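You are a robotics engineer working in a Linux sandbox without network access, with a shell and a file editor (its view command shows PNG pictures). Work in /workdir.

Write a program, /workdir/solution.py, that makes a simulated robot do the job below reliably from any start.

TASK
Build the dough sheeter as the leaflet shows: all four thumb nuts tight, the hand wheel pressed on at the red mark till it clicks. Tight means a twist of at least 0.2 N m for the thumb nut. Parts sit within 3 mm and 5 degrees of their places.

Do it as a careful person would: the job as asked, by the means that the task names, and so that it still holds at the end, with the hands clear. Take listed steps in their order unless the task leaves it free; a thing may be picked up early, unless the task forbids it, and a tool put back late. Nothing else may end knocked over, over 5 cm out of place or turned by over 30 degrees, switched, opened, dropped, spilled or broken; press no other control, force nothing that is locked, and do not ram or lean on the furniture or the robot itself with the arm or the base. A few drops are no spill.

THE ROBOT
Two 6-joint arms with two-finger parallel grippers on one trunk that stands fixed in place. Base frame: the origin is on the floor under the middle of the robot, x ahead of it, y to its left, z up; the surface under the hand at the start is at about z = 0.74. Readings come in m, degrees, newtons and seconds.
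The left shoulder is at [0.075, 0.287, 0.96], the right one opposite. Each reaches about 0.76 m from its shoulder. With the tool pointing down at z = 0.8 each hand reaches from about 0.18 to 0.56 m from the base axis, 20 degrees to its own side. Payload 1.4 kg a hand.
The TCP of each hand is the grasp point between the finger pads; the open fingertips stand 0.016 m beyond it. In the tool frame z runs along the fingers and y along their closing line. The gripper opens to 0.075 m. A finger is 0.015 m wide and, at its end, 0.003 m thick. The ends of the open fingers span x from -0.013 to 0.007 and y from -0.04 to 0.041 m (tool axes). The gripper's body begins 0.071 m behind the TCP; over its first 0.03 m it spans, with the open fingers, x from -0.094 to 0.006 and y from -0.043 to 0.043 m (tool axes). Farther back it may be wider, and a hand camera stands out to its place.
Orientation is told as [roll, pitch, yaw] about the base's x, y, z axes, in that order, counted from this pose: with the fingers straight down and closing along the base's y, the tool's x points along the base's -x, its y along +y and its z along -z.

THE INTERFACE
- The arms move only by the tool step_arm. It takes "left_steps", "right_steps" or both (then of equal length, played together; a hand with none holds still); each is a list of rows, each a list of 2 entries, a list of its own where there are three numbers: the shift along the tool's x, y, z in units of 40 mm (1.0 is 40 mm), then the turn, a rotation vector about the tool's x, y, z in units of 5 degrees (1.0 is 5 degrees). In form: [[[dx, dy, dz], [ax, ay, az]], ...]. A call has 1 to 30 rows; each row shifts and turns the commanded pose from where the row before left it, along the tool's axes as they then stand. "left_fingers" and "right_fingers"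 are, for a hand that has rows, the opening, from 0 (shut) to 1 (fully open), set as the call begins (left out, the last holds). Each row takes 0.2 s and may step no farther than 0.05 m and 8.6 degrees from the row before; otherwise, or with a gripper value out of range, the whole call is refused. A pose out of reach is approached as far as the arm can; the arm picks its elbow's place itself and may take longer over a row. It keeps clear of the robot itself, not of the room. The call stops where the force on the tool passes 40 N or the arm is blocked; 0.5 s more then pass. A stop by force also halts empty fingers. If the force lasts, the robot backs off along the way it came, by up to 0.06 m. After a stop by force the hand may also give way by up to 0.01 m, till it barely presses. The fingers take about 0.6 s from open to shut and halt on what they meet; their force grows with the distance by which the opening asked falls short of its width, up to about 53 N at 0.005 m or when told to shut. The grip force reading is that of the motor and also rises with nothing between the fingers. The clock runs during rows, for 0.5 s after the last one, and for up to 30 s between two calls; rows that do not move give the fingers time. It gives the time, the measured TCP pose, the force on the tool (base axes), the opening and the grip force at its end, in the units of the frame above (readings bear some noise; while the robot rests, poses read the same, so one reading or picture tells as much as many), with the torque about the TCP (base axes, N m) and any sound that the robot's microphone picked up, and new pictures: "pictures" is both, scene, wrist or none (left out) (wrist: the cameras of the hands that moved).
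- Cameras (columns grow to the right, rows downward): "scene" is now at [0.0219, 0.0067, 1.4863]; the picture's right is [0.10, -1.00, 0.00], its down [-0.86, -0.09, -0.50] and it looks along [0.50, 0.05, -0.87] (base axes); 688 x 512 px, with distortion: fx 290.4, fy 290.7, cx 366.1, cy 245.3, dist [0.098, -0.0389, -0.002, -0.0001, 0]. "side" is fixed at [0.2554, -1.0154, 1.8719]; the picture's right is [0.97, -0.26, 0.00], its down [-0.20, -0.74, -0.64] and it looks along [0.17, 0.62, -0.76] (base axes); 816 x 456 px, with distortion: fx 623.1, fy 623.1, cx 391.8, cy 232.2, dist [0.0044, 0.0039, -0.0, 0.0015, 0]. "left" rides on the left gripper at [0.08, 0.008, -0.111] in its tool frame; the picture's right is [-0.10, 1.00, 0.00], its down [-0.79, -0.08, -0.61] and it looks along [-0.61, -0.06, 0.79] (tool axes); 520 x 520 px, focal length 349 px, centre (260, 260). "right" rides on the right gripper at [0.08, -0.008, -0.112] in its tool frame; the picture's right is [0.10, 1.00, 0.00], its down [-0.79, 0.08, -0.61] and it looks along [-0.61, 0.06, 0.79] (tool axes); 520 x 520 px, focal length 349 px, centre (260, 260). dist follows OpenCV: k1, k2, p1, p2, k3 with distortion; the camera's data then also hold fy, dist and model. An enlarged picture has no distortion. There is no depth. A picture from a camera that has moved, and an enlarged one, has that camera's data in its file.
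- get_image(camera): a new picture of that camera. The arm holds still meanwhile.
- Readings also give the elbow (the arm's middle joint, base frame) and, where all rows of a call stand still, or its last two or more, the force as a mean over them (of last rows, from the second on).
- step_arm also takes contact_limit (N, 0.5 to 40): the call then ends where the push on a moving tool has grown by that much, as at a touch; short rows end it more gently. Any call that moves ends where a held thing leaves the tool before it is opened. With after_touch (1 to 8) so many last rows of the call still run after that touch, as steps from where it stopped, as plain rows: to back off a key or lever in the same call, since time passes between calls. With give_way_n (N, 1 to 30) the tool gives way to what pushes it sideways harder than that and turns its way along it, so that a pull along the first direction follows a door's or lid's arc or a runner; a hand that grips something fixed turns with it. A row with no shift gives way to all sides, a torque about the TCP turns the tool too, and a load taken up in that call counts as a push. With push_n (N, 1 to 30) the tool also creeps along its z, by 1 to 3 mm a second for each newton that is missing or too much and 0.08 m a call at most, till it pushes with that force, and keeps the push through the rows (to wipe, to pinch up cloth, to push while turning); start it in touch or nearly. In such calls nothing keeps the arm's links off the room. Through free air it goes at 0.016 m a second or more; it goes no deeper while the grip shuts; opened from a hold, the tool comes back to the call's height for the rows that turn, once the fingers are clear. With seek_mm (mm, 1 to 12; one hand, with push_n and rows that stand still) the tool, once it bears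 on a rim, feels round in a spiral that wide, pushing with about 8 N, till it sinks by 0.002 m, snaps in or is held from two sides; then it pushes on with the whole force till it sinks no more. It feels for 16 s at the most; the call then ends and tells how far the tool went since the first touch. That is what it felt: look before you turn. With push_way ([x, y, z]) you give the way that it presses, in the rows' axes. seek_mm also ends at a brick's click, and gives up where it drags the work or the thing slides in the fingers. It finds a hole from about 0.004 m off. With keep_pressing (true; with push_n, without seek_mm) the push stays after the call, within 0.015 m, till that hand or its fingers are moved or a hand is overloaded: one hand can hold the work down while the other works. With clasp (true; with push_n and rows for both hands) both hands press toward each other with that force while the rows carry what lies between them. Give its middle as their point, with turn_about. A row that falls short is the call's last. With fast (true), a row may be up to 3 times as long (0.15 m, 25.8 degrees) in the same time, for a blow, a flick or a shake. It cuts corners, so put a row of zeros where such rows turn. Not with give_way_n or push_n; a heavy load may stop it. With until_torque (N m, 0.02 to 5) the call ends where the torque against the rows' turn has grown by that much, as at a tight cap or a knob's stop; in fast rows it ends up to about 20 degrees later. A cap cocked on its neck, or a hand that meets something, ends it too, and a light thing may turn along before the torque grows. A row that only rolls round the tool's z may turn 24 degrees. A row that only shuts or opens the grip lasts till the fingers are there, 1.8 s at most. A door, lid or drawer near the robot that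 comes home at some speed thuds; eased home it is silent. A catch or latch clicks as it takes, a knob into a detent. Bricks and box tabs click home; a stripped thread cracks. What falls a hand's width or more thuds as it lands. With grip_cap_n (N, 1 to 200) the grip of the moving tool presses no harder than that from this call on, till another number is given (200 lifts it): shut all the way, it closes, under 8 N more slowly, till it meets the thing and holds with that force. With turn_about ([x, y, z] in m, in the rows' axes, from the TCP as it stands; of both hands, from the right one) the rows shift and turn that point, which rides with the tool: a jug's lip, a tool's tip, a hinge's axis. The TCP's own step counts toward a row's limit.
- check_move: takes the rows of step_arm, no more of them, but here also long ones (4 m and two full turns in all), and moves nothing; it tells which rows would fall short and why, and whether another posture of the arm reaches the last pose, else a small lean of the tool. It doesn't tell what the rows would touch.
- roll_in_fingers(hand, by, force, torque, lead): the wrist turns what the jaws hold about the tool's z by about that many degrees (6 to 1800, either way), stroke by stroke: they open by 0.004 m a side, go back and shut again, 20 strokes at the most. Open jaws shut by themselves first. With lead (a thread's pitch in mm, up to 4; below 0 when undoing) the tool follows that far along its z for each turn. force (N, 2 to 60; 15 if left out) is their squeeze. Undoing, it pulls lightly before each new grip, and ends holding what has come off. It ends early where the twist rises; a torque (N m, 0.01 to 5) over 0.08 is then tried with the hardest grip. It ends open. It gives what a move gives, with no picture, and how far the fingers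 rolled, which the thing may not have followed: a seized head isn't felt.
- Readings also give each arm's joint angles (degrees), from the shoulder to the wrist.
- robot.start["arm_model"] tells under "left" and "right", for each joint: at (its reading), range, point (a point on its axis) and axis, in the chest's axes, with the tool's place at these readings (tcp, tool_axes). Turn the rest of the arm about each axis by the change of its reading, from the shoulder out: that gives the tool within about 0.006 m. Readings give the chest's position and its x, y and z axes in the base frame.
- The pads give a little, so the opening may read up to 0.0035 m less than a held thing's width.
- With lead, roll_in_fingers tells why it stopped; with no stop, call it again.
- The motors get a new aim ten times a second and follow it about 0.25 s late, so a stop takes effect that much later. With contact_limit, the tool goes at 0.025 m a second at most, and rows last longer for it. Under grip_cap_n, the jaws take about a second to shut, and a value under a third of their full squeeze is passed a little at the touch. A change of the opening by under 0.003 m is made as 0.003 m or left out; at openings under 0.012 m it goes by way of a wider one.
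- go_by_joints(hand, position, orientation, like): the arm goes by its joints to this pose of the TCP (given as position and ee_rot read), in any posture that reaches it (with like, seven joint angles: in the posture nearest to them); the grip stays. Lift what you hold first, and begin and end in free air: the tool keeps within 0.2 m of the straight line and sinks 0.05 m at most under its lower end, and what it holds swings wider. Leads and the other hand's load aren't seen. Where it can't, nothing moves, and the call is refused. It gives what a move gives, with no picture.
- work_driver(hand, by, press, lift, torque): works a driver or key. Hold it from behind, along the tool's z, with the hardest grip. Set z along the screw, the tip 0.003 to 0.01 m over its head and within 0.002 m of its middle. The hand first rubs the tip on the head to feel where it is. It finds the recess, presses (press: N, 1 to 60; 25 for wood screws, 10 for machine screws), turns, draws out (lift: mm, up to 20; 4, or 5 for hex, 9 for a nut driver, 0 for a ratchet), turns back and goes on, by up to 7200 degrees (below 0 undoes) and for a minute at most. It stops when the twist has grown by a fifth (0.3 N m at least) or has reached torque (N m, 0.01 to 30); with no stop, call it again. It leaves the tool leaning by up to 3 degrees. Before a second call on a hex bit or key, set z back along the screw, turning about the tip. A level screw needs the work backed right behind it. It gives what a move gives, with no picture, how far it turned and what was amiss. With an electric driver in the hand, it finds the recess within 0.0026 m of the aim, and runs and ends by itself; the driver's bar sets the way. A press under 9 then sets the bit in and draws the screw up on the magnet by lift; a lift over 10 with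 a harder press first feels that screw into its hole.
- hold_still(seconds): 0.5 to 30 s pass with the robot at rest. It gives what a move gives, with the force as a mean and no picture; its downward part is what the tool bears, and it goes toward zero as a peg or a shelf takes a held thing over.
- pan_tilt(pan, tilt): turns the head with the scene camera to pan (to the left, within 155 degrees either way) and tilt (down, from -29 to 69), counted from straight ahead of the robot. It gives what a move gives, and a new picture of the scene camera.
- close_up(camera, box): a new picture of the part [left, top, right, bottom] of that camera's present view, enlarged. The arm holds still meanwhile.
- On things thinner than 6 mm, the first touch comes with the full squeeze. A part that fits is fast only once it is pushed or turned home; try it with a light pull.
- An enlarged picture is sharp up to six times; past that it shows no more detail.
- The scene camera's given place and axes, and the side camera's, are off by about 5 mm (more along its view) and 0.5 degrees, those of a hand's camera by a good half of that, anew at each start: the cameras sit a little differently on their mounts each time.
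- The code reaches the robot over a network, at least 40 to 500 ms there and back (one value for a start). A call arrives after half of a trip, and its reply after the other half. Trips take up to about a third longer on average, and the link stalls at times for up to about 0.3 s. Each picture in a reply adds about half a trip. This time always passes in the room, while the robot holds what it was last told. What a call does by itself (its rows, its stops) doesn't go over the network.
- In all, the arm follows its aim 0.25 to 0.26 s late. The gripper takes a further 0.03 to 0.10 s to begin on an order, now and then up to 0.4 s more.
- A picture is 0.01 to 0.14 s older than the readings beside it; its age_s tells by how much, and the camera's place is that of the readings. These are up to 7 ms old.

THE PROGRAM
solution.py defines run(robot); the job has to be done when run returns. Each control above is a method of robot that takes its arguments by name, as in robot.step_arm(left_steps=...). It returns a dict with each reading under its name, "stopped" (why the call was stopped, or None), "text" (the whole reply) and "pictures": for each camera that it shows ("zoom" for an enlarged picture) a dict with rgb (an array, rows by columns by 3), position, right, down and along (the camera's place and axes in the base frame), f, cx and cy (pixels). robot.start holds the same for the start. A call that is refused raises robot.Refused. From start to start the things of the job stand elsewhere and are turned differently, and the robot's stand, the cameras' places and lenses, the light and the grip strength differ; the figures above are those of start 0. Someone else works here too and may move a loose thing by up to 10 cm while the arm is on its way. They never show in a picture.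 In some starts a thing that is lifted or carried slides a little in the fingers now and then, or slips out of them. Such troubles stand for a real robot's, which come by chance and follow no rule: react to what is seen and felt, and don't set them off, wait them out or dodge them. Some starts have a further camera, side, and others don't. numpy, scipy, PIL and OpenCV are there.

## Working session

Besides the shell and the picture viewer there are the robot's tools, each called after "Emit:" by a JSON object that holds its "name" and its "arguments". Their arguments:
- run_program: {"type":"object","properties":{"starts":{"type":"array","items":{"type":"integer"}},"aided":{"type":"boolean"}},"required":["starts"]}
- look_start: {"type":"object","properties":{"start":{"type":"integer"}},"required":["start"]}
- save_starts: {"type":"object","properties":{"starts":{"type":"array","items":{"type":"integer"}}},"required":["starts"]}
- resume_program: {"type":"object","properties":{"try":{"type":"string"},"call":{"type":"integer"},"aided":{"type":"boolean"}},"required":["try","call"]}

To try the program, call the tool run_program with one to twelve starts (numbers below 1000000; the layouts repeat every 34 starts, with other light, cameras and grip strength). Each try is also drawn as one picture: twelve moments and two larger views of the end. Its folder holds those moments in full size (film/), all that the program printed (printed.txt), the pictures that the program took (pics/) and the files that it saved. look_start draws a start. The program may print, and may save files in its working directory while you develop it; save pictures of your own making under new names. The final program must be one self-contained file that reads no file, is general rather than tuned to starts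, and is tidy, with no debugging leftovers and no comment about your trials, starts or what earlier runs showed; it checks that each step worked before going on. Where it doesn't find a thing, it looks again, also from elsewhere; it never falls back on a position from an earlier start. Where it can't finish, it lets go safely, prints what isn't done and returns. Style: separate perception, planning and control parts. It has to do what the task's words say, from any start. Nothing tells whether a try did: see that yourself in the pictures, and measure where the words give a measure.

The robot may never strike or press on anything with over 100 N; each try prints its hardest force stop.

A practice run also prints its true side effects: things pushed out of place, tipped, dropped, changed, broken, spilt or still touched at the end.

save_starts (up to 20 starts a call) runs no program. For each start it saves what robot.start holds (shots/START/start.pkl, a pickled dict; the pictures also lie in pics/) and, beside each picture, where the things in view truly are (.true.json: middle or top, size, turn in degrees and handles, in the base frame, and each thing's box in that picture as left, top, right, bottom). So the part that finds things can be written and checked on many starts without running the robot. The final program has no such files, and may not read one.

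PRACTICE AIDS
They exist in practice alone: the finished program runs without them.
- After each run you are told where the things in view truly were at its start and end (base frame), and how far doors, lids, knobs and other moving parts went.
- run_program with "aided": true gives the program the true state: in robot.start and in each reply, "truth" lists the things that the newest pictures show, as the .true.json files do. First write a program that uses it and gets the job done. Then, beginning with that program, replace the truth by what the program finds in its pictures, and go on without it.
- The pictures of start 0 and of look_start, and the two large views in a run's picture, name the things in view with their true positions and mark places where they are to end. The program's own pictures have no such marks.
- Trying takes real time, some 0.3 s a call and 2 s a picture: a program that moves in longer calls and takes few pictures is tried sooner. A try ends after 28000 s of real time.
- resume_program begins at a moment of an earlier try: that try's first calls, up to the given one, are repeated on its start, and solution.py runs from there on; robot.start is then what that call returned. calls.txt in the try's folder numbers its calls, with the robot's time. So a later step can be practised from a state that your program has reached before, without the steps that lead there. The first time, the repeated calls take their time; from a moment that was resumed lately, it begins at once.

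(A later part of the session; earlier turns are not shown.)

```bash
cd /workdir; cat > dev/st2.py <<'E'
import re,glob,collections
R=collections.defaultdict(list); A=collections.defaultdict(list)
for f in sorted(glob.glob('/workdir/runs/03[3-9]_*/log.txt')+glob.glob('/workdir/runs/0[4-9]*/log.txt')):
    L=open(f).read().split('\n'); tag=f.split('/')[-2].replace('_start','.')
    for i,l in enumerate(L):
        if l.startswith('LOWER_ONTO'):
            name=' '.join(l.split()[2:4]); j=i+1
            while j<len(L) and not re.search(r' f=\d',L[j]) and not L[j].startswith(('SETBACK','COMPLETE')): j+=1
            while j<len(L) and not L[j].startswith(('  look','SETBACK','COMPLETE')): j+=1
            if j<len(L) and L[j].startswith('  look'):
                m=re.search(r'(?:last|focus)(-?\d\.\d\d)',L[j]); e=re.search(r'EST-TRUE\[(.*?)\]',L[j])
                if m and e:
                    z=float(e[1].split()[2]); R[name].append((float(m[1]),z,tag,L[j].split()[0]))
for n,v in R.items():
    v.sort(); print(n,len(v),' '.join('%.2f%s'%(s,'' if abs(z)<1.6 else '(%s %s %.0f)'%(t,k,z)) for s,z,t,k in v))
E
python3 dev/st2.py; sed -n 1,40p src/e_survey.py; cat src/ee_hunt.py
```

```text
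lower bearing 52 0.69 0.73 0.74 0.74 0.75 0.75 0.77 0.77 0.78 0.78 0.81 0.83 0.84 0.84 0.84 0.84 0.84 0.85 0.85 0.85 0.85 0.85 0.85 0.85 0.86 0.86 0.86 0.87 0.87 0.87 0.88 0.88 0.88 0.88 0.88 0.88 0.88 0.88 0.88 0.89 0.89 0.89 0.89 0.89 0.89 0.90 0.91 0.91 0.91 0.91 0.91 0.91
plain roller 26 0.26 0.75 0.78 0.79 0.80 0.80 0.81 0.81 0.81 0.82 0.82 0.82 0.82 0.86 0.86 0.86 0.87 0.87 0.87 0.87 0.90 0.90 0.91 0.93 0.94 0.94
far dough 26 0.83 0.84 0.85 0.86 0.86 0.86 0.87 0.89 0.91 0.91 0.92 0.92 0.92 0.92 0.93 0.93 0.93 0.93 0.93 0.93 0.94 0.94 0.95 0.95 0.96 0.96
near dough 26 0.49(040.17 look84 -4) 0.76 0.81 0.83 0.83 0.84 0.87 0.89 0.90 0.90 0.90 0.90 0.91 0.91 0.92 0.93 0.93 0.93 0.93 0.94 0.94 0.95 0.95 0.96 0.97 0.97
gap spacer 52 0.43(040.0 look100 -11) 0.51(040.3 look99 -11) 0.72 0.75 0.76 0.77 0.79 0.82 0.83 0.84 0.84 0.84 0.85 0.85 0.87 0.88 0.88 0.88 0.88 0.89 0.89 0.89 0.89 0.90 0.90 0.90 0.90 0.90 0.91 0.91 0.91 0.92 0.92 0.92 0.92 0.92 0.92 0.92 0.92 0.93 0.93 0.94 0.94 0.94 0.94 0.94 0.95 0.95 0.95 0.96 0.96 0.96
upper bearing 52 0.34(040.3 look126 -12) 0.66 0.68 0.68 0.70 0.72 0.72 0.73 0.76 0.76 0.77 0.77 0.77 0.77 0.77 0.78 0.78 0.78 0.79 0.79 0.79 0.79 0.79 0.80 0.80 0.80 0.80 0.81 0.81 0.82 0.82 0.82 0.82 0.82 0.82 0.82 0.82 0.82 0.82 0.82 0.83 0.83 0.83 0.83 0.84 0.84 0.84 0.84 0.84 0.85 0.86 0.87
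drive roller 27 0.33(033.5 look154 -13) 0.44 0.49(039.6 look111 -7) 0.65 0.69 0.88 0.90 0.90 0.90 0.90 0.91 0.91 0.91 0.92 0.92 0.92 0.92 0.93 0.93 0.93 0.93 0.93 0.94 0.94 0.94 0.94 0.94
clamp bar 51 0.17(040.0 look141 -11) 0.28(039.6 look125 -13) 0.66 0.73 0.74 0.75 0.76 0.77 0.77 0.78 0.78 0.78 0.80 0.80 0.80 0.80 0.81 0.82 0.82 0.83 0.83 0.83 0.84 0.84 0.84 0.84 0.84 0.84 0.85 0.85 0.85 0.85 0.85 0.86 0.86 0.86 0.87 0.87 0.87 0.87 0.88 0.88 0.89 0.89 0.89 0.89 0.89 0.91 0.91 0.92 0.92
roller guard 24 0.40(039.15 look158 -11) 0.74 0.79 0.84 0.85 0.86 0.86 0.88 0.88 0.89 0.89 0.89 0.89 0.91 0.91 0.91 0.91 0.91 0.92 0.92 0.92 0.93 0.93 0.96
thumb nut 92 0.75(039.8 look174 8) 0.78 0.78 0.78(040.6 look200 120) 0.79 0.80(038.18 look172 8) 0.81 0.81 0.81(040.15 look184 120) 0.82 0.82 0.82 0.82 0.82(038.4 look209 8) 0.83(039.6 look202 8) 0.84(039.11 look187 8) 0.84(039.19 look155 120) 0.85 0.85 0.85 0.85(033.10 look192 8) 0.85(040.17 look209 8) 0.85(040.6 look225 8) 0.85(040.7 look170 8) 0.85(039.15 look210 120) 0.85(039.6 look173 120) 0.86 0.86 0.86 0.86 0.86 0.86(038.9 look195 8) 0.86(038.13 look181 120) 0.87(034.2 look201 8) 0.87(039.10 look195 8) 0.87(040.15 look198 8) 0.87(040.16 look210 8) 0.88 0.88 0.88 0.88 0.88 0.88(033.10 look204 8) 0.88(033.5 look262 8) 0.88(034.1 look188 8) 0.88(034.5 look221 8) 0.88(039.10 look183 8) 0.88(039.11 look162 120) 0.89 0.89(040.7 look183 8) 0.89(040.13 look164 120) 0.90 0.90 0.90 0.90 0.90 0.90 0.90 0.90 0.90(039.8 look185 8) 0.90(040.12 look189 8) 0.90(040.3 look261 8) 0.90(040.14 look195 120) 0.90(040.3 look248 120) 0.91 0.91 0.91 0.91 0.91 0.91 0.91 0.91(034.2 look189 8) 0.91(034.5 look189 120) 0.91(040.16 look186 120) 0.92 0.92 0.92(039.19 look168 8) 0.92(040.14 look235 8) 0.92(034.1 look164 120) 0.93 0.93 0.93 0.93(038.18 look200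 8) 0.93(038.9 look219 8) 0.93(038.4 look171 120) 0.95 0.95(038.13 look168 120) 0.95(040.17 look185 120) 0.96 0.96(040.12 look163 8) 0.97(040.13 look193 8) 0.97(033.5 look238 120)


# ======================================================================================
# Perception: finding the parts on the table with the head camera
# ======================================================================================

# Colours as logarithms relative to the table's: brightness, red over green, blue over green; then their spreads.
COLOURS = {'table': ((0, 0, 0), (0.3, 0.05, 0.07)), 'white': ((0.3, -0.1, 0.22), (0.22, 0.07, 0.09)),
           'black': ((-1.1, -0.12, 0.25), (0.35, 0.1, 0.14)), 'wood': ((-0.15, 0.13, -0.17), (0.3, 0.06, 0.09)),
           'steel': ((-0.15, -0.11, 0.23), (0.3, 0.06, 0.08)), 'brass': ((-0.4, 0.16, -0.9), (0.5, 0.13, 0.3)),
           'red': ((-1.05, 0.8, 0.13), (0.5, 0.25, 0.2)), 'slate': ((-0.5, -0.18, 0.29), (0.25, 0.07, 0.09))}

Look = collections.namedtuple('Look', 'colour length width top turn rest probes')
KNOB = (44, 0, 36, 'red')
LOOKS = {
    'base': Look('slate', 180, 260, 10, 360, 0, [(-65, -109, 10, 'red'), (0, 0, 10, 'slate'), (-65, 109, 10, 'slate')]),
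    'guard': Look('red', 240, 84, 4, 180, 0, [(-80, 0, 4, 'red'), (0, 0, 27, 'black'), (80, 0, 4, 'red')]),
    'drive': Look('steel', 180, 40, 30, 360, 26, [(125, 0, 10, 'red'), (-60, 0, 19, 'steel')]),
    'plain': Look('steel', 180, 40, 30, 180, 26, [(0, 0, 19, 'steel')]),
    'board': Look('wood', 170, 58, 8, 180, 0, [(-30, 0, 8, 'wood'), (30, 0, 8, 'wood')]),
    'wheel': Look('black', 100, 100, 10, 360, 0, [(0, 0, 25, 'black'), KNOB, KNOB]),
    'block': Look('pale', 80, 26, 30, 180, 0, [(-15, 0, 36, 'white'), (15, 0, 36, 'white')]),
    'clamp': Look('black', 80, 24, 16, 180, 0, [(-12, 0, 16, 'black'), (12, 0, 16, 'black')]),
    'spacer': Look('brass', 80, 24, 8, 180, 0, [(-12, 0, 8, 'brass'), (12, 0, 8, 'brass')]),
    'nut': Look('brass', 27, 27, 10, 0, 0, [(0, 8.5, 14, 'brass'), (0, -8.5, 14, 'brass')]),
}
KIT = {'base': 1, 'guard': 1, 'drive': 1, 'plain': 1, 'board': 2, 'wheel': 1, 'block': 4, 'clamp': 2, 'spacer': 2, 'nut': 4}
FOUND_SHARE = 0.5


class Survey:
    """The table as seen from above, put together from pictures that were taken from one place."""

    CELL = 2 * MM
    CORNER = np.array([0.1, -0.8])
    CELLS = (450, 880)

    def __init__(self, views, outline=None):
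        self.views = views
        self.eye = views[0].pose[:3, 3]


# ======================================================================================
# Perception: finding a part that may lie anywhere and any way up
# ======================================================================================

@functools.lru_cache(None)
def aspects(kind):
    """How a kind looks from directions some 15 degrees apart: a rotation that turns the direction onto -z, and the
    visible edges so turned, as points about the part's middle and tangents, with their whole length."""
    shape, found, seen = SHAPES[kind], [], np.zeros((1, 3))
    for k in np.arange(1000) + 0.5:
        way = rot_z(k * 2.39996) @ rot_y(np.arccos(1 - k / 500)) @ UP
        if (seen @ way).max() < np.cos(12 * DEG):
            seen = np.vstack([seen, ALIKE[kind][:, :3, :3] @ way])
            eye, rot = shape.middle + 0.5 * way, turn_between(way, -UP)
            points, tangents = shape.edges(eye)
            rows = np.flatnonzero(~shape.hides(eye, points) & (np.abs(tangents @ way) < 0.97))
            length = shape.spacing * np.sqrt(1 - (tangents[rows] @ way) ** 2).sum()
            rows = thinned(rows, 100)
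            found.append((rot, (points[rows] - shape.middle) @ rot.T, tangents[rows] @ rot.T, length))
    return found


# A guess at a part's pose: how well the pictures bear it out in all and from each place, and whence it was first seen.
Guess = collections.namedtuple('Guess', 'score shares pose eye')


class Hunt:
    """The search for one part, in pictures from more and more places."""

    def __init__(self, kind, last, known, hints):
        self.kind, self.shape, self.last, self.known = kind, SHAPES[kind], last, known
        self.surveys, self.guesses = [], [Guess(0, [], pose, None) for pose in hints]

    def middle(self, pose):
        return carry(pose, self.shape.middle)

    def remoteness(self, places):
        """0 near to where the part was last, 1 far from there."""
        return np.clip(np.linalg.norm(places - self.last[:2], axis=-1) / 0.2 - 0.75, 0, 1)

    def sunk(self, points, eye):
        """The shift along the line of sight that brings points from high up to where they bear on something."""
        ray = (points.mean(0) - eye) / (eye[2] - points[:, 2].mean())
        shifts = (points[:, 2].min() - TABLE_Z - np.linspace(0.13, 0, 66))[:, None] * ray
        cloud = (points + shifts[:, None]).reshape(-1, 3)
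        inside = np.zeros(len(cloud), bool)
        for shape, pose in self.known:
            local = carry(inverse(pose), cloud)
            near = np.flatnonzero(((local > shape.low) & (local < shape.high)).all(1))
            inside[near] |= shape.distance(local[near]) < -MM
        met = np.r_[inside.reshape(len(shifts), -1).mean(1) > 0.06, True]
        return shifts[max(np.argmax(met) - 1, 0)]

    def without(self, view, bodies, width):
        """The view, blind within width pixels of the edges of these known bodies."""
        mask = view.blind.astype(np.uint8)
        for column, row in np.rint(view.project(view.visible_edges(bodies, self.known, 8000)[0])).astype(int).tolist():
            cv2.circle(mask, (column, row), width, 1, -1)
        fresh = copy.copy(view)
        fresh.blind, fresh.maps = mask > 0, (None, None)
        return fresh

    def poses_near(self, view, point, count=10):
        """The poses about a point, of all orientations, whose edges fall best on the view's."""
        eye = view.pose[:3, 3]
        scale = view.f / np.linalg.norm(point - eye)
        maps = self.without(view, self.known, 2).edge_maps(2.5 * MM * scale)
        size = np.linalg.norm(self.shape.high - self.shape.low) / 2
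        sight = turn_between(view.pose[:3, 2], unit(point - eye)) @ view.pose[:3, :3]
        turns = sight @ turns_about(2, np.linspace(0, 2 * np.pi, max(24, int(2 * np.pi * size / (7 * MM))), endpoint=False))
        shifts = twist_grid(*[(min(0.6 * size, 24 * MM), 3 * MM)] * 2, *[None] * 4)[:, :3] @ sight.T
        steps = np.rint(view.project(point + shifts) - view.project(point)).astype(int)
        margin = np.abs(steps).max() + 1
        maps = np.pad(maps, ((0, 0), (2 * margin,) * 2, (2 * margin,) * 2))
        results = []
        for rot, points, tangents, length in aspects(self.kind):
            points = point + points @ turns.transpose(0, 2, 1)
            pixels = view.project(points)
            along = view.project(points + 1e-4 * tangents @ turns.transpose(0, 2, 1)) - pixels
            way = np.rint(np.arctan2(along[..., 1], along[..., 0]) / np.pi * 12 + 6).astype(int) % 12
            column, row = np.moveaxis(np.clip(np.rint(pixels), -margin, view.size + margin - 1).astype(int) + 2 * margin, -1, 0)
            cells = np.ravel_multi_index((way, row, column), maps.shape)
            scores = maps.ravel()[cells[:, None] + (steps @ (1, maps.shape[2]))[:, None]].mean(2) * np.sqrt(length)
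            for turn in np.argsort(-scores.max(1))[:3]:
                pose = frame(point + shifts[scores[turn].argmax()], turns[turn] @ rot) @ frame(-self.shape.middle)
                results.append((scores[turn].max(), pose))
        return self.distinct([pose for _, pose in sorted(results, key=lambda result: -result[0])], count, 20 * DEG)

    def distinct(self, poses, count, angle):
        """The first few of the poses that differ from each other by more than an angle, or a like distance."""
        chosen = []
        for pose in poses:
            alike = (pose @ ALIKE[self.kind])[:, :3, :3]
            if len(chosen) < count and all(np.linalg.norm(self.middle(pose) - self.middle(other)) > 0.03 * angle
                                           or (alike * other[:3, :3]).sum((1, 2)).max() < 1 + 2 * np.cos(angle) for other in chosen):
                chosen.append(pose)
        return chosen

    def views_of(self, pose, surveys):
        return [survey.best_view(self.middle(pose)) for survey in surveys]

    def fitted(self, pose, views, others):
        pivot = frame(self.middle(pose))
        return fit_edges(views, [(self.shape, pose)], others, pivot, [0.008] * 3 + [0.25] * 3, spreads=(6, 4, 2.5, 1.5)).motion @ pose

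    def weighed(self, pose, eye, surveys):
        bodies = [(self.shape, pose)]
        hits, counts, whole = np.transpose([(*np.ravel(view.agreement(bodies, self.known)), len(view.outline_of(bodies, ())[0]))
                                            for view in self.views_of(pose, surveys)])
        sunken = max(TABLE_Z - 4 * MM - carry(pose, self.shape.sparse_skin)[:, 2].min(), 0)
        doubt = 0.45 + sunken / 0.03 + 0.25 * self.remoteness(self.middle(pose)[:2])
        return Guess((hits - doubt * counts).sum(), np.where(counts > np.maximum(0.35 * whole, 20), hits / (counts + 5), np.nan), pose, eye)

    def seen_in(self, survey):
        """Guesses from the pictures of one place, at the stains of the part's colour."""
        guesses, stain = [], survey.stain(LOOKS[self.kind].colour, self.known)
        stain *= 1 - 0.5 * self.remoteness(survey.place_of(np.moveaxis(np.indices(stain.shape), 0, -1), 0.02))
        for cell, _ in survey.patches(stain, self.kind, 3):
            point = np.r_[survey.place_of(cell, 0.02), TABLE_Z + 0.02]
            point += self.sunk(point + 10 * MM * BALL, survey.eye)
            view = survey.best_view(point)
            for pose in self.poses_near(view, point):
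                for others in ((), self.known):
                    pose = shifted(pose, self.sunk(carry(pose, thinned(self.shape.sparse_skin, 120)), survey.eye))
                    pose = self.fitted(pose, [view], others)
                guesses.append(self.weighed(pose, survey.eye, [survey]))
        return self.best_of(guesses, 8)

    def best_of(self, guesses, count):
        guesses = sorted(guesses, key=lambda guess: -guess.score)
        poses = self.distinct([guess.pose for guess in guesses], count, 8 * DEG)
        return [guess for guess in guesses if any(guess.pose is pose for pose in poses)]

    def look_through(self, survey):
        """Takes in the pictures from one more place, but for the known parts of the same kind in them.

        Each guess is slid along its line of sight to suit the other places.
        """
        survey, twins = copy.copy(survey), [body for body in self.known if body[0] is self.shape]
        survey.views = [self.without(view, twins, 3) for view in survey.views]
        self.surveys.append(survey)
        results = []
        for guess in self.guesses + self.seen_in(survey):
            starts = [guess.pose]
            if guess.eye is not None:
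                middle = self.middle(guess.pose)
                slides = np.outer(np.arange(-60, 61, 3) * MM, np.r_[unit(middle - guess.eye), 0, 0, 0])
                for view in self.views_of(guess.pose, [other for other in self.surveys if other.eye is not guess.eye]):
                    starts += [shifted(guess.pose, twist[:3]) for twist in search_twist(view, [(self.shape, guess.pose)], (), frame(middle), slides, 4, 1)]
            for pose in self.distinct(starts, 3, 8 * DEG):
                results.append(self.weighed(self.fitted(pose, self.views_of(pose, self.surveys), self.known), guess.eye, self.surveys))
        self.guesses = self.best_of(results, 10)

    def lead(self):
        """The best guess that more pictures speak for than against."""
        return next((guess for guess in self.guesses if guess.score > 12 and np.sum(guess.shares > 0.5) > np.sum(guess.shares < 0.33)), None)

    def found(self):
        lead = self.lead()
        return lead is not None and np.sum(lead.shares > 0.5) > 1
```

```bash
cd /workdir; grep -n -E "SETBACK|COMPLETE|EASE|STRESS|MOVED|CHECK_S" runs/040_start0/log.txt | cut -c1-150 | sed -n 1,70p; grep -n "look100 " runs/040_start0/log.txt | cut -c1-100
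```

```text
7:COMPLETE lower bearing block away from the red mark
34:STRESS block [0.0 0.0 0.0][0.0 0.0 0.0]
55:   MOVED bearing block [450 125 796] -> [449 126 770] yaw -90.0 -90.0 tilt 0
61:COMPLETE lower bearing block at the red mark
76:STRESS block [1.5 0.2 0.0][0.0 0.0 0.0]
97:   MOVED bearing block [450 -85 792] -> [450 -85 770] yaw -90.0 -90.0 tilt 0
103:COMPLETE plain roller
130:STRESS plain [2.0 0.0 0.0][0.0 0.0 0.0]
191:STRESS plain [0.0 0.0 0.0][0.0 0.0 0.0]
215:COMPLETE far dough board
255:STRESS board [0.0 1.2 0.0][0.0 0.0 1.3]
290:   MOVED dough board [506 21 806] -> [506 21 801] yaw -89.0 -90.0 tilt 0
296:COMPLETE near dough board
321:   MOVED dough board [525 307 752] -> [525 307 749] yaw 134.0 134.0 tilt 0
339:STRESS board [0.0 -1.2 0.0][0.0 0.0 1.3]
433:COMPLETE gap spacer away from the red mark
452:STRESS spacer [1.5 0.3 0.0][0.0 0.0 0.0]
484:   MOVED gap spacer [450 125 809] -> [450 125 792] yaw 90.0 90.0 tilt 0
490:COMPLETE gap spacer at the red mark
507:STRESS spacer [0.7 1.3 0.0][0.0 0.0 0.0]
535:   MOVED gap spacer [451 -85 811] -> [450 -85 803] yaw -90.0 -90.0 tilt 7
540:CHECK_SEATED spacer[452 -85 788]
543:COMPLETE upper bearing block away from the red mark
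564:STRESS block [0.0 0.0 0.0][0.0 0.0 0.0]
599:COMPLETE upper bearing block at the red mark
618:STRESS block [0.0 0.0 0.0][0.0 0.0 0.0]
633:   MOVED gap spacer [450 -85 803] -> [450 -85 792] yaw -90.0 -90.0 tilt 0
645:COMPLETE drive roller
670:STRESS drive [-2.0 0.0 0.0][0.0 0.0 0.0]
685:STRESS drive [0.0 0.0 0.0][0.0 0.0 0.0]
697:COMPLETE clamp bar away from the red mark
718:STRESS clamp [1.5 -0.0 0.0][0.0 0.0 0.0]
753:   MOVED clamp bar [448 125 855] -> [450 126 851] yaw -89.0 -90.0 tilt 8
758:CHECK_SEATED clamp[451 125 832]
761:SETBACK in check_seated the part is not in its seat
762:SETBACK in lower_onto the part is not in its seat
777:EASE clamp[451 124 843] clamp bar away from the red mark 
797:CHECK_SEATED clamp[451 125 832]
799:SETBACK in check_seated the part is not in its seat
800:SETBACK in ease the part is not in its seat
815:EASE clamp[451 124 843] clamp bar away from the red mark 
835:CHECK_SEATED clamp[451 125 832]
837:SETBACK in check_seated the part is not in its seat
838:SETBACK in ease the part is not in its seat
854:EASE clamp[451 124 843] clamp bar away from the red mark 
881:CHECK_SEATED clamp[451 125 832]
884:SETBACK in check_seated the part is not in its seat
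885:SETBACK in ease the part is not in its seat
900:EASE clamp[451 124 843] clamp bar away from the red mark 
920:   MOVED clamp bar [451 124 853] -> [450 126 851] yaw -90.0 -90.0 tilt 8
925:CHECK_SEATED clamp[451 125 832]
927:SETBACK in check_seated the part is not in its seat
928:SETBACK in ease the part is not in its seat
944:EASE clamp[451 124 843] clamp bar away from the red mark 
971:CHECK_SEATED clamp[451 125 832]
973:SETBACK in check_seated the part is not in its seat
974:SETBACK in ease the part is not in its seat
990:EASE clamp[451 124 843] clamp bar away from the red mark 
1010:CHECK_SEATED clamp[451 125 832]
1012:SETBACK in check_seated the part is not in its seat
1013:SETBACK in ease the part is not in its seat
1028:EASE clamp[451 124 843] clamp bar away from the red mark 
1054:CHECK_SEATED clamp[451 125 832]
1057:SETBACK in check_seated the part is not in its seat
1058:SETBACK in ease the part is not in its seat
1073:EASE clamp[451 124 843] clamp bar away from the red mark 
1097:CHECK_SEATED clamp[451 125 832]
1099:SETBACK in check_seated the part is not in its seat
1100:SETBACK in ease the part is not in its seat
539:  look100 r ok1 tool[-0.1 0.6 -0.2][0.0 0.0 0.1] EST-TRUE[1.8 0.0 -11.0] ray[0.80 0.03 -0.60] ti
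```

```bash
cd /workdir; grep -n -E "look84 " runs/040_start17/log.txt | cut -c1-100; awk '/COMPLETE near dough/{f=1} /COMPLETE gap spacer away/{f=0} f' runs/040_start17/log.txt | awk '/LOWER_ONTO/{f=1} f' | cut -c1-200
```

```text
456:  look84 r ok1 tool[1.5 -0.9 -0.8][0.0 0.1 -0.3] EST-TRUE[-0.7 -5.1 -4.0] ray[-0.04 0.82 -0.58] 
LOWER_ONTO right near dough board cost1.5 drop1 final1 grasp[-4 0 19][0.52 0.00 -0.86]
  #231 425s(6) r n21 [450.3 108.4 842.5] [-0.8 -33.3 91.0] F [0 1 1] T [-0.06 0.01 -0.01] w57.0 g54   
STRESS board [0.0 1.2 0.0][0.0 0.0 -1.3]
     head [0.4 -0.3 0.2][-0.0 -0.2 0.2] free [0.9 -0.1 -0.6] along 0.9 share 0.86 hand B0.87 c3.9
  look72 r ok2 tool[1.4 0.6 1.1][0.0 -0.5 0.2] grip0.88[-0.0 -0.0 0.0][0.0 -0.0 -0.0] EST-TRUE[-1.2 -4.7 -1.3] ray[-0.07 0.89 -0.45] tilt3 B0.89 low: 
  #234 427s(2) r n4 [447.2 108.8 824.1] [-0.3 -33.2 89.9] F [-1 -1 -1] T [-0.05 0.00 0.02] w57.0 g54   
     glide [-3.2 0.6 -16.8][0.0 0.4 -1.3] left [-0.2 0.4 1.6][0.1 0.0 -0.4]
  #235 428s(1) r n1 [447.3 109.3 825.1] [-0.4 -33.3 89.9] F [0 2 -1] T [0.02 0.01 0.01] w57.0 g54   
     glide [-0.2 0.4 1.6][0.1 0.0 -0.4] left [-0.2 -0.2 0.6][0.0 0.1 -0.3]
     head [0.5 -0.5 0.2][-0.0 -0.0 -0.0] free [0.5 -0.5 0.1] along 0.1 share 0.84 hand B0.84 c3.9
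  look73 r ok2 tool[1.4 -0.9 -0.8][-0.1 -0.0 -0.2] grip0.87[0.0 0.0 -0.1][-0.1 -0.0 -0.0] EST-TRUE[-0.8 -4.9 -0.4] ray[-0.06 0.89 -0.45] tilt3 B0.87 low: 
  #238 430s(1) r n1 [445.7 110.1 825.8] [0.0 -33.3 89.3] F [1 1 -2] T [0.02 0.00 0.03] w57.0 g54   
     glide [-1.6 0.8 1.3][0.1 0.1 -0.2] left [0.0 -0.1 0.7][0.0 -0.2 0.2]
     head [0.3 -0.7 0.1][-0.1 -0.0 0.0] free [0.2 -0.7 0.3] along -0.2 share 0.85 hand B0.86 c3.8
  look74 r ok2 tool[0.3 -0.7 -0.2][-0.1 0.1 -0.0] grip0.88[0.0 0.0 -0.0][0.0 0.0 0.0] EST-TRUE[-1.2 -4.9 -0.9] ray[-0.05 0.89 -0.45] tilt3 B0.87 low: 
  #241 432s(2) r n1 [445.5 111.0 827.8] [-0.6 -33.4 89.7] F [3 0 -1] T [-0.03 0.03 0.00] w57.0 g54   
     glide [-0.2 0.7 0.9][0.1 -0.3 0.2] left [-0.1 -0.2 -1.3][0.0 0.2 0.2]
  #242 433s(1) r n1 [444.8 110.7 825.4] [-0.5 -33.4 89.6] F [1 1 -1] T [0.00 0.04 0.01] w57.0 g54   
     glide [-0.1 -0.2 -1.3][0.0 0.2 0.2] left [0.6 0.1 1.1][0.0 0.1 0.2]
  #243 434s(1) r n1 [445.6 111.8 828.7] [-0.3 -33.6 89.9] F [-2 -3 -0] T [-0.01 0.00 0.06] w57.0 g54   
     glide [0.6 0.1 1.1][0.0 0.1 0.2] left [-0.1 -1.1 -2.1][-0.2 -0.1 -0.2]
     head [-0.1 0.6 0.0][0.0 -0.1 0.2] free [-0.0 0.6 -0.2] along 0.2 share 0.85 hand B0.85 c3.8
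  look75 r ok2 tool[-1.0 1.2 1.1][0.2 -0.0 0.3] grip0.87[0.0 -0.1 -0.0][0.0 0.0 0.1] EST-TRUE[-1.3 -4.8 -0.8] ray[-0.06 0.89 -0.44] tilt3 B0.86 low: 
  #246 436s(2) r n1 [445.6 109.4 824.5] [0.0 -33.3 89.3] F [-0 -0 -1] T [-0.01 -0.01 0.01] w57.0 g54   
     glide [0.9 -2.3 -3.3][-0.3 -0.1 -0.4] left [0.9 0.1 0.9][-0.1 -0.3 0.0]
  #247 437s(1) r n1 [446.8 110.0 826.1] [-0.5 -33.3 89.6] F [-1 -1 -1] T [0.02 0.00 0.01] w57.0 g54   
     glide [0.9 0.1 0.9][-0.1 -0.3 0.0] left [-0.2 -0.5 -0.8][-0.0 0.1 0.0]
  #248 438s(1) r n1 [446.9 109.5 825.0] [-0.4 -33.2 89.5] F [-3 -2 1] T [0.01 0.03 0.05] w57.0 g54   
     glide [-0.2 -0.5 -0.8][-0.0 0.1 0.0] left [-0.3 0.0 0.3][0.0 0.0 0.1]
  #249 440s(2) r n4 [447.0 109.0 818.3] [-0.6 -33.3 89.5] F [-2 -2 3] T [-0.22 -0.06 -0.05] w57.0 g54 contact_limit=15  
     glide [-0.3 0.0 -9.8][0.0 0.0 0.1] left [-0.4 0.6 -3.1][-0.1 0.2 0.2]
     head [-0.1 0.5 -0.0][0.0 -0.1 0.1] free [0.1 0.5 -0.4] along 0.5 share 0.80 hand B0.83 c3.7
  look76 r ok2 tool[-0.9 0.9 0.5][0.0 0.0 0.1] grip0.88[0.0 0.0 -0.2][0.0 1.4 -0.0] EST-TRUE[-0.8 -4.7 -0.4] ray[-0.05 0.89 -0.45] tilt4 B0.87 low: bas0.44
PECK_AROUND right  
  #252 442s(2) r n1 [447.1 109.4 819.7] [-0.6 -33.4 89.6] F [-2 -2 0] T [0.00 -0.02 0.00] w57.0 g54   
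     glide [0.0 0.0 3.5][0.0 0.0 0.0] left [-0.1 -0.4 2.1][-0.1 -0.0 -0.1]
  #253 443s(1) r n1 [446.7 108.8 820.0] [-0.5 -33.2 89.5] F [-2 -2 -0] T [0.02 0.00 -0.02] w57.0 g53   
     glide [-0.1 -0.4 2.1][-0.1 -0.0 -0.1] left [0.3 0.2 1.8][0.1 -0.1 -0.1]
  #254 444s(1) r n1 [447.0 108.7 821.3] [-0.5 -33.2 89.5] F [-0 1 -1] T [0.03 0.06 -0.01] w57.0 g54   
     glide [0.3 0.2 1.8][0.1 -0.1 -0.1] left [0.1 0.3 0.5][0.1 -0.1 -0.1]
  #255 446s(2) r n6 [447.5 109.5 815.8] [-0.6 -33.3 89.5] F [-0 0 8] T [-0.25 -0.03 -0.01] w56.7 g54   
  #256 447s(3) r n6 [446.8 111.1 816.0] [-0.3 -33.2 89.6] F [-2 -1 9] T [-0.20 0.00 0.09] w56.7 g54   
  #257 449s(3) r n6 [447.4 108.7 815.8] [-0.5 -33.3 89.5] F [0 -1 9] T [-0.25 -0.01 -0.03] w56.7 g54   
  #258 451s(3) r n6 [448.0 109.9 815.7] [-0.2 -33.3 89.4] F [-0 -1 9] T [-0.21 -0.01 0.04] w56.7 g54   
  #259 453s(3) r n6 [447.5 109.5 815.5] [-0.5 -33.4 89.6] F [-2 -1 6] T [-0.21 0.01 -0.01] w56.7 g54   
  #260 455s(2) r n4 [447.7 109.2 815.6] [-0.7 -34.3 89.7] F [1 -0 7] T [-0.25 0.02 -0.02] w56.7 g54 contact_limit=15  
     glide [0.0 -0.4 -1.0][1.3 0.1 0.1] left [-0.2 -0.2 -1.1][0.3 0.3 0.1]
     head [0.3 -0.4 0.1][-0.1 -0.2 0.1] free [0.7 -0.3 -0.5] along 0.7 share 0.81 hand B0.89 c3.6
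  look77 r ok2 tool[0.1 0.2 0.6][-0.1 -0.2 -0.0] grip0.80[0.0 -0.0 -0.4][0.1 3.0 -0.0] EST-TRUE[-1.0 -4.9 -0.1] ray[-0.05 0.90 -0.43] tilt5 B0.89 low: 
PECK_AROUND right  
  #263 457s(2) r n1 [448.0 109.2 815.8] [-0.8 -34.4 89.8] F [1 0 5] T [-0.19 -0.01 -0.01] w56.7 g54   
     glide [0.0 0.0 3.5][0.0 0.0 0.0] left [-0.3 0.0 3.3][-0.1 0.1 -0.0]
  #264 458s(1) r n1 [447.7 109.3 816.9] [-0.7 -34.4 89.7] F [0 1 1] T [0.09 0.03 -0.04] w56.7 g54   
     glide [-0.3 0.0 3.3][-0.1 0.1 -0.0] left [0.0 -0.1 2.2][-0.1 -0.0 -0.0]
  #265 458s(1) r n1 [447.0 109.0 817.6] [-0.5 -34.2 89.7] F [-1 0 0] T [0.03 0.01 0.00] w56.7 g54   
     glide [0.0 -0.1 2.2][-0.1 -0.0 -0.0] left [0.7 0.2 1.6][0.1 -0.2 -0.1]
  #266 459s(1) r n1 [448.4 109.3 820.1] [-0.5 -34.3 89.6] F [-2 -1 -1] T [0.01 -0.03 0.03] w56.7 g54   
     glide [0.7 0.2 1.6][0.1 -0.2 -0.1] left [-0.6 -0.1 -0.9][-0.0 -0.2 -0.0]
  #267 461s(2) r n6 [446.7 109.7 815.0] [-0.5 -34.6 89.6] F [-1 -0 11] T [-0.27 -0.01 0.00] w57.0 g54   
  #268 463s(3) r n6 [446.5 110.5 815.1] [-0.5 -34.7 89.5] F [-1 -1 12] T [-0.26 0.00 0.07] w57.0 g54   
  #269 465s(2) r n6 [447.3 108.5 814.9] [-0.6 -34.9 89.3] F [-1 -2 12] T [-0.24 -0.02 -0.04] w57.0 g54   
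  #270 467s(3) r n6 [447.7 109.4 814.4] [-0.3 -34.9 89.2] F [-5 -4 10] T [-0.18 0.01 0.12] w57.0 g54   
  #271 469s(3) r n6 [447.4 108.9 814.8] [-0.8 -35.2 89.5] F [-2 -2 11] T [-0.25 -0.03 0.06] w57.0 g54   
  #272 471s(2) r n6 [448.3 107.8 814.9] [-0.5 -35.3 89.6] F [-1 -1 10] T [-0.26 0.02 0.04] w57.0 g54   
  #273 473s(3) r n6 [446.2 110.0 814.8] [-0.6 -35.2 89.7] F [-3 -3 9] T [-0.18 0.00 0.05] w57.0 g55   
  #274 474s(2) r n2 [447.0 109.2 819.3] [-0.6 -35.1 89.6] F [-0 -0 -2] T [-0.01 0.02 -0.01] w57.0 g54   
  #275 475s(2) r n4 [446.6 108.1 829.8] [-0.4 -34.6 89.4] F [2 1 0] T [0.00 0.00 -0.02] w57.0 g54   
     glide [0.0 0.0 12.0][0.0 0.0 0.0] left [0.5 1.0 1.5][0.5 -0.2 0.1]
     head [0.3 -0.3 0.2][-0.0 -0.1 0.0] free [0.9 -0.1 -0.9] along 1.2 share 0.82 hand B0.87 c3.7
  look78 r ok2 tool[0.9 -1.3 -1.6][-0.1 0.0 -0.2] grip0.86[0.1 0.0 -0.2][0.1 1.1 -0.1] EST-TRUE[-1.4 -5.2 0.4] ray[-0.05 0.90 -0.43] tilt5 B0.87 low: 
  #278 478s(3) r n5 [446.7 106.4 825.4] [0.0 -38.5 89.6] F [3 2 -2] T [-0.04 0.01 0.00] w57.0 g54   
     glide [0.2 0.4 -4.9][4.4 0.4 0.7] left [0.2 1.9 -0.3][0.4 -0.0 0.2]
  #279 479s(1) r n1 [447.3 108.1 826.3] [-0.3 -38.7 89.8] F [-1 -1 -1] T [0.01 -0.01 0.04] w57.0 g54   
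     glide [0.2 1.9 -0.3][0.4 -0.0 0.2] left [-0.4 0.1 -1.3][0.2 0.2 0.2]
  #280 480s(1) r n1 [446.9 108.5 824.8] [0.3 -39.2 89.7] F [-0 0 -0] T [-0.02 0.01 -0.04] w57.0 g54   
     glide [-0.4 0.1 -1.3][0.2 0.2 0.2] left [0.0 -0.3 0.3][-0.3 -0.2 -0.1]
     head [0.1 0.2 0.1][0.0 -0.1 0.1] free [0.3 0.3 -0.2] along 0.4 share 0.86 hand B0.80 c3.6
  look79 r ok2 tool[-0.9 0.7 0.2][0.0 -0.0 0.2] grip0.88[-0.0 -0.0 0.1][0.0 -0.0 -0.0] EST-TRUE[-1.3 -5.0 -0.2] ray[-0.07 0.93 -0.35] tilt3 B0.87 low: 
  #283 482s(1) r n1 [448.1 108.0 825.2] [0.0 -39.1 89.8] F [0 0 -0] T [0.01 0.01 -0.02] w57.0 g54   
     glide [0.9 -1.1 0.2][-0.3 -0.2 -0.3] left [-0.3 -0.5 -0.2][-0.2 0.0 -0.2]
  #284 483s(1) r n1 [448.2 108.1 825.4] [-0.2 -38.8 89.8] F [2 2 0] T [-0.04 0.06 0.00] w57.0 g54   
     glide [-0.3 -0.5 -0.2][-0.2 0.0 -0.2] left [-0.3 -0.7 -0.5][0.1 0.2 -0.0]
  #285 484s(1) r n1 [446.6 106.5 822.7] [0.1 -38.6 89.6] F [1 1 -0] T [0.00 -0.02 0.02] w57.0 g54   
     glide [-0.3 -0.7 -0.5][0.1 0.2 -0.0] left [1.2 1.0 2.2][0.3 -0.0 -0.0]
     head [0.3 -0.6 0.1][-0.1 -0.1 0.1] free [0.3 -0.6 0.0] along 0.1 share 0.88 hand B0.88 c3.6
  look80 r ok2 tool[0.4 -0.6 -0.7][-0.1 -0.0 -0.0] grip0.89[0.0 -0.0 -0.1][0.0 0.0 -0.0] EST-TRUE[-1.2 -4.8 -1.0] ray[-0.06 0.93 -0.36] tilt3 B0.88 low: 
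  #288 486s(1) r n1 [448.7 107.8 825.9] [-0.1 -38.9 89.6] F [-2 -1 -0] T [-0.02 -0.04 -0.02] w57.0 g54   
     glide [0.9 1.6 2.8][0.4 -0.0 0.0] left [-1.2 0.3 -0.4][0.1 0.1 0.2]
  #289 487s(1) r n1 [447.9 108.1 825.8] [0.0 -39.0 89.6] F [0 0 -0] T [-0.02 0.02 -0.02] w57.0 g54   
     glide [-1.2 0.3 -0.4][0.1 0.1 0.2] left [-0.4 -0.0 -0.3][-0.0 0.0 0.1]
     head [0.4 -0.2 0.2][0.0 -0.1 0.1] free [0.4 -0.2 0.1] along 0.1 share 0.88 hand B0.86 c3.5
  look81 r ok2 tool[0.4 -0.1 0.2][0.0 -0.1 -0.0] grip0.90[-0.0 0.0 0.0][-0.0 -0.0 0.0] EST-TRUE[-0.6 -5.2 -0.6] ray[-0.06 0.93 -0.36] tilt3 B0.88 low: 
  #292 489s(1) r n1 [447.0 107.7 825.4] [0.2 -38.9 89.5] F [2 1 0] T [-0.01 0.03 -0.03] w57.0 g54   
     glide [-0.8 0.0 -0.4][-0.1 0.1 0.1] left [0.1 0.5 -0.0][0.0 -0.1 0.1]
  #293 491s(2) r n4 [447.1 108.8 819.3] [0.0 -39.0 89.6] F [-1 -0 3] T [-0.21 -0.05 -0.04] w57.0 g54 contact_limit=15  
     glide [0.1 0.5 -10.1][0.0 -0.1 0.1] left [0.1 -0.6 -4.1][-0.1 0.1 0.1]
     head [0.5 -0.7 0.2][-0.1 -0.1 0.0] free [0.5 -0.7 0.1] along 0.1 share 0.87 hand B0.87 c3.5
  look82 r ok2 tool[0.6 -0.4 0.7][0.0 -0.1 -0.1] grip0.90[-0.0 0.0 0.0][-0.0 0.2 -0.0] EST-TRUE[-0.8 -4.9 -1.3] ray[-0.06 0.93 -0.36] tilt3 B0.87 low: 
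PECK_AROUND right  
  #296 493s(2) r n1 [447.4 108.7 820.0] [-0.1 -39.1 89.7] F [-1 -1 0] T [-0.07 -0.02 0.01] w57.0 g54   
     glide [0.0 0.0 3.5][0.0 0.0 0.0] left [-0.3 0.1 2.8][-0.1 0.1 -0.0]
  #297 494s(1) r n1 [446.6 108.7 820.9] [0.0 -39.0 89.6] F [0 0 -0] T [-0.01 0.00 0.04] w57.0 g54   
     glide [-0.3 0.1 2.8][-0.1 0.1 -0.0] left [0.5 0.1 1.9][-0.0 -0.0 0.0]
  #298 495s(1) r n1 [447.4 108.5 822.1] [0.1 -39.0 89.5] F [-2 -1 -1] T [-0.04 -0.04 -0.02] w57.0 g54   
     glide [0.5 0.1 1.9][-0.0 -0.0 0.0] left [-0.3 0.3 0.7][-0.0 -0.1 0.0]
  #299 497s(2) r n6 [446.1 114.0 818.8] [0.1 -39.4 89.5] F [0 -2 7] T [-0.28 0.04 -0.03] w57.0 g54   
  #300 498s(3) r n6 [446.5 107.2 817.8] [0.1 -39.3 89.5] F [-2 -2 4] T [-0.28 -0.05 -0.06] w57.0 g54   
  #301 500s(3) r n6 [446.9 110.9 818.4] [0.6 -39.3 89.8] F [-1 -4 7] T [0.15 0.01 0.18] w57.0 g54   
  #302 502s(2) r n6 [445.8 108.5 816.6] [0.3 -39.5 89.7] F [1 1 5] T [-0.29 0.03 -0.03] w57.0 g54   
  #303 504s(3) r n6 [448.1 106.8 816.2] [0.3 -39.5 89.8] F [0 0 4] T [-0.26 -0.03 -0.05] w57.0 g54   
  #304 505s(2) r n1 [447.9 107.7 815.6] [0.4 -39.4 89.3] F [-2 -1 5] T [-0.24 -0.01 -0.04] w57.0 g54 contact_limit=15  
     glide [-0.1 0.1 -1.8][-0.5 -0.2 -0.2] left [0.2 -0.8 -1.2][-0.4 -0.2 0.2]
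     head [-1.2 -0.4 -0.8][-0.2 0.0 0.2] free [-0.1 -0.2 -2.6] along 2.1 share 0.62 hand B0.88 c3.3
  look83 r ok2 tool[-1.8 0.6 -0.5][-0.1 0.1 0.1] grip0.47[0.2 -0.2 0.2][0.1 0.7 0.1] EST-TRUE[-1.8 -5.0 -1.7] ray[-0.06 0.93 -0.35] tilt5 B0.88 low: boa0.47
  #307 507s(2) r n1 [447.5 106.7 812.9] [0.3 -39.1 89.4] F [-1 -1 -2] T [0.04 0.05 0.03] w65.8 g0 f=65.5  
  #308 510s(1) r n7 [447.6 107.1 859.6] [0.3 -39.0 89.5] F [1 -0 -0] T [0.03 -0.02 0.02] w65.8 g0   
     glide [0.0 0.0 50.0][0.0 0.0 0.0] left [-0.1 -1.0 3.2][0.1 0.0 -0.1]
  look84 r ok1 tool[1.5 -0.9 -0.8][0.0 0.1 -0.3] EST-TRUE[-0.7 -5.1 -4.0] ray[-0.04 0.82 -0.58] tilt4 last0.49 B0.81 low: boa0.49
CHECK_SEATED board[449 111 792]
  #310 517s(4) r n30 [111.1 -520.8 1001.1] [2.2 -3.2 -74.7] F [0 -1 1] T [0.03 -0.04 0.03] w65.8 g0   
  #311 518s(1) r n3 [70.0 -500.0 1003.4] [0.5 -1.5 -86.7] F [-0 -1 0] T [0.01 -0.01 0.02] w65.8 g0   
CHECKPOINT 5 call 312
```

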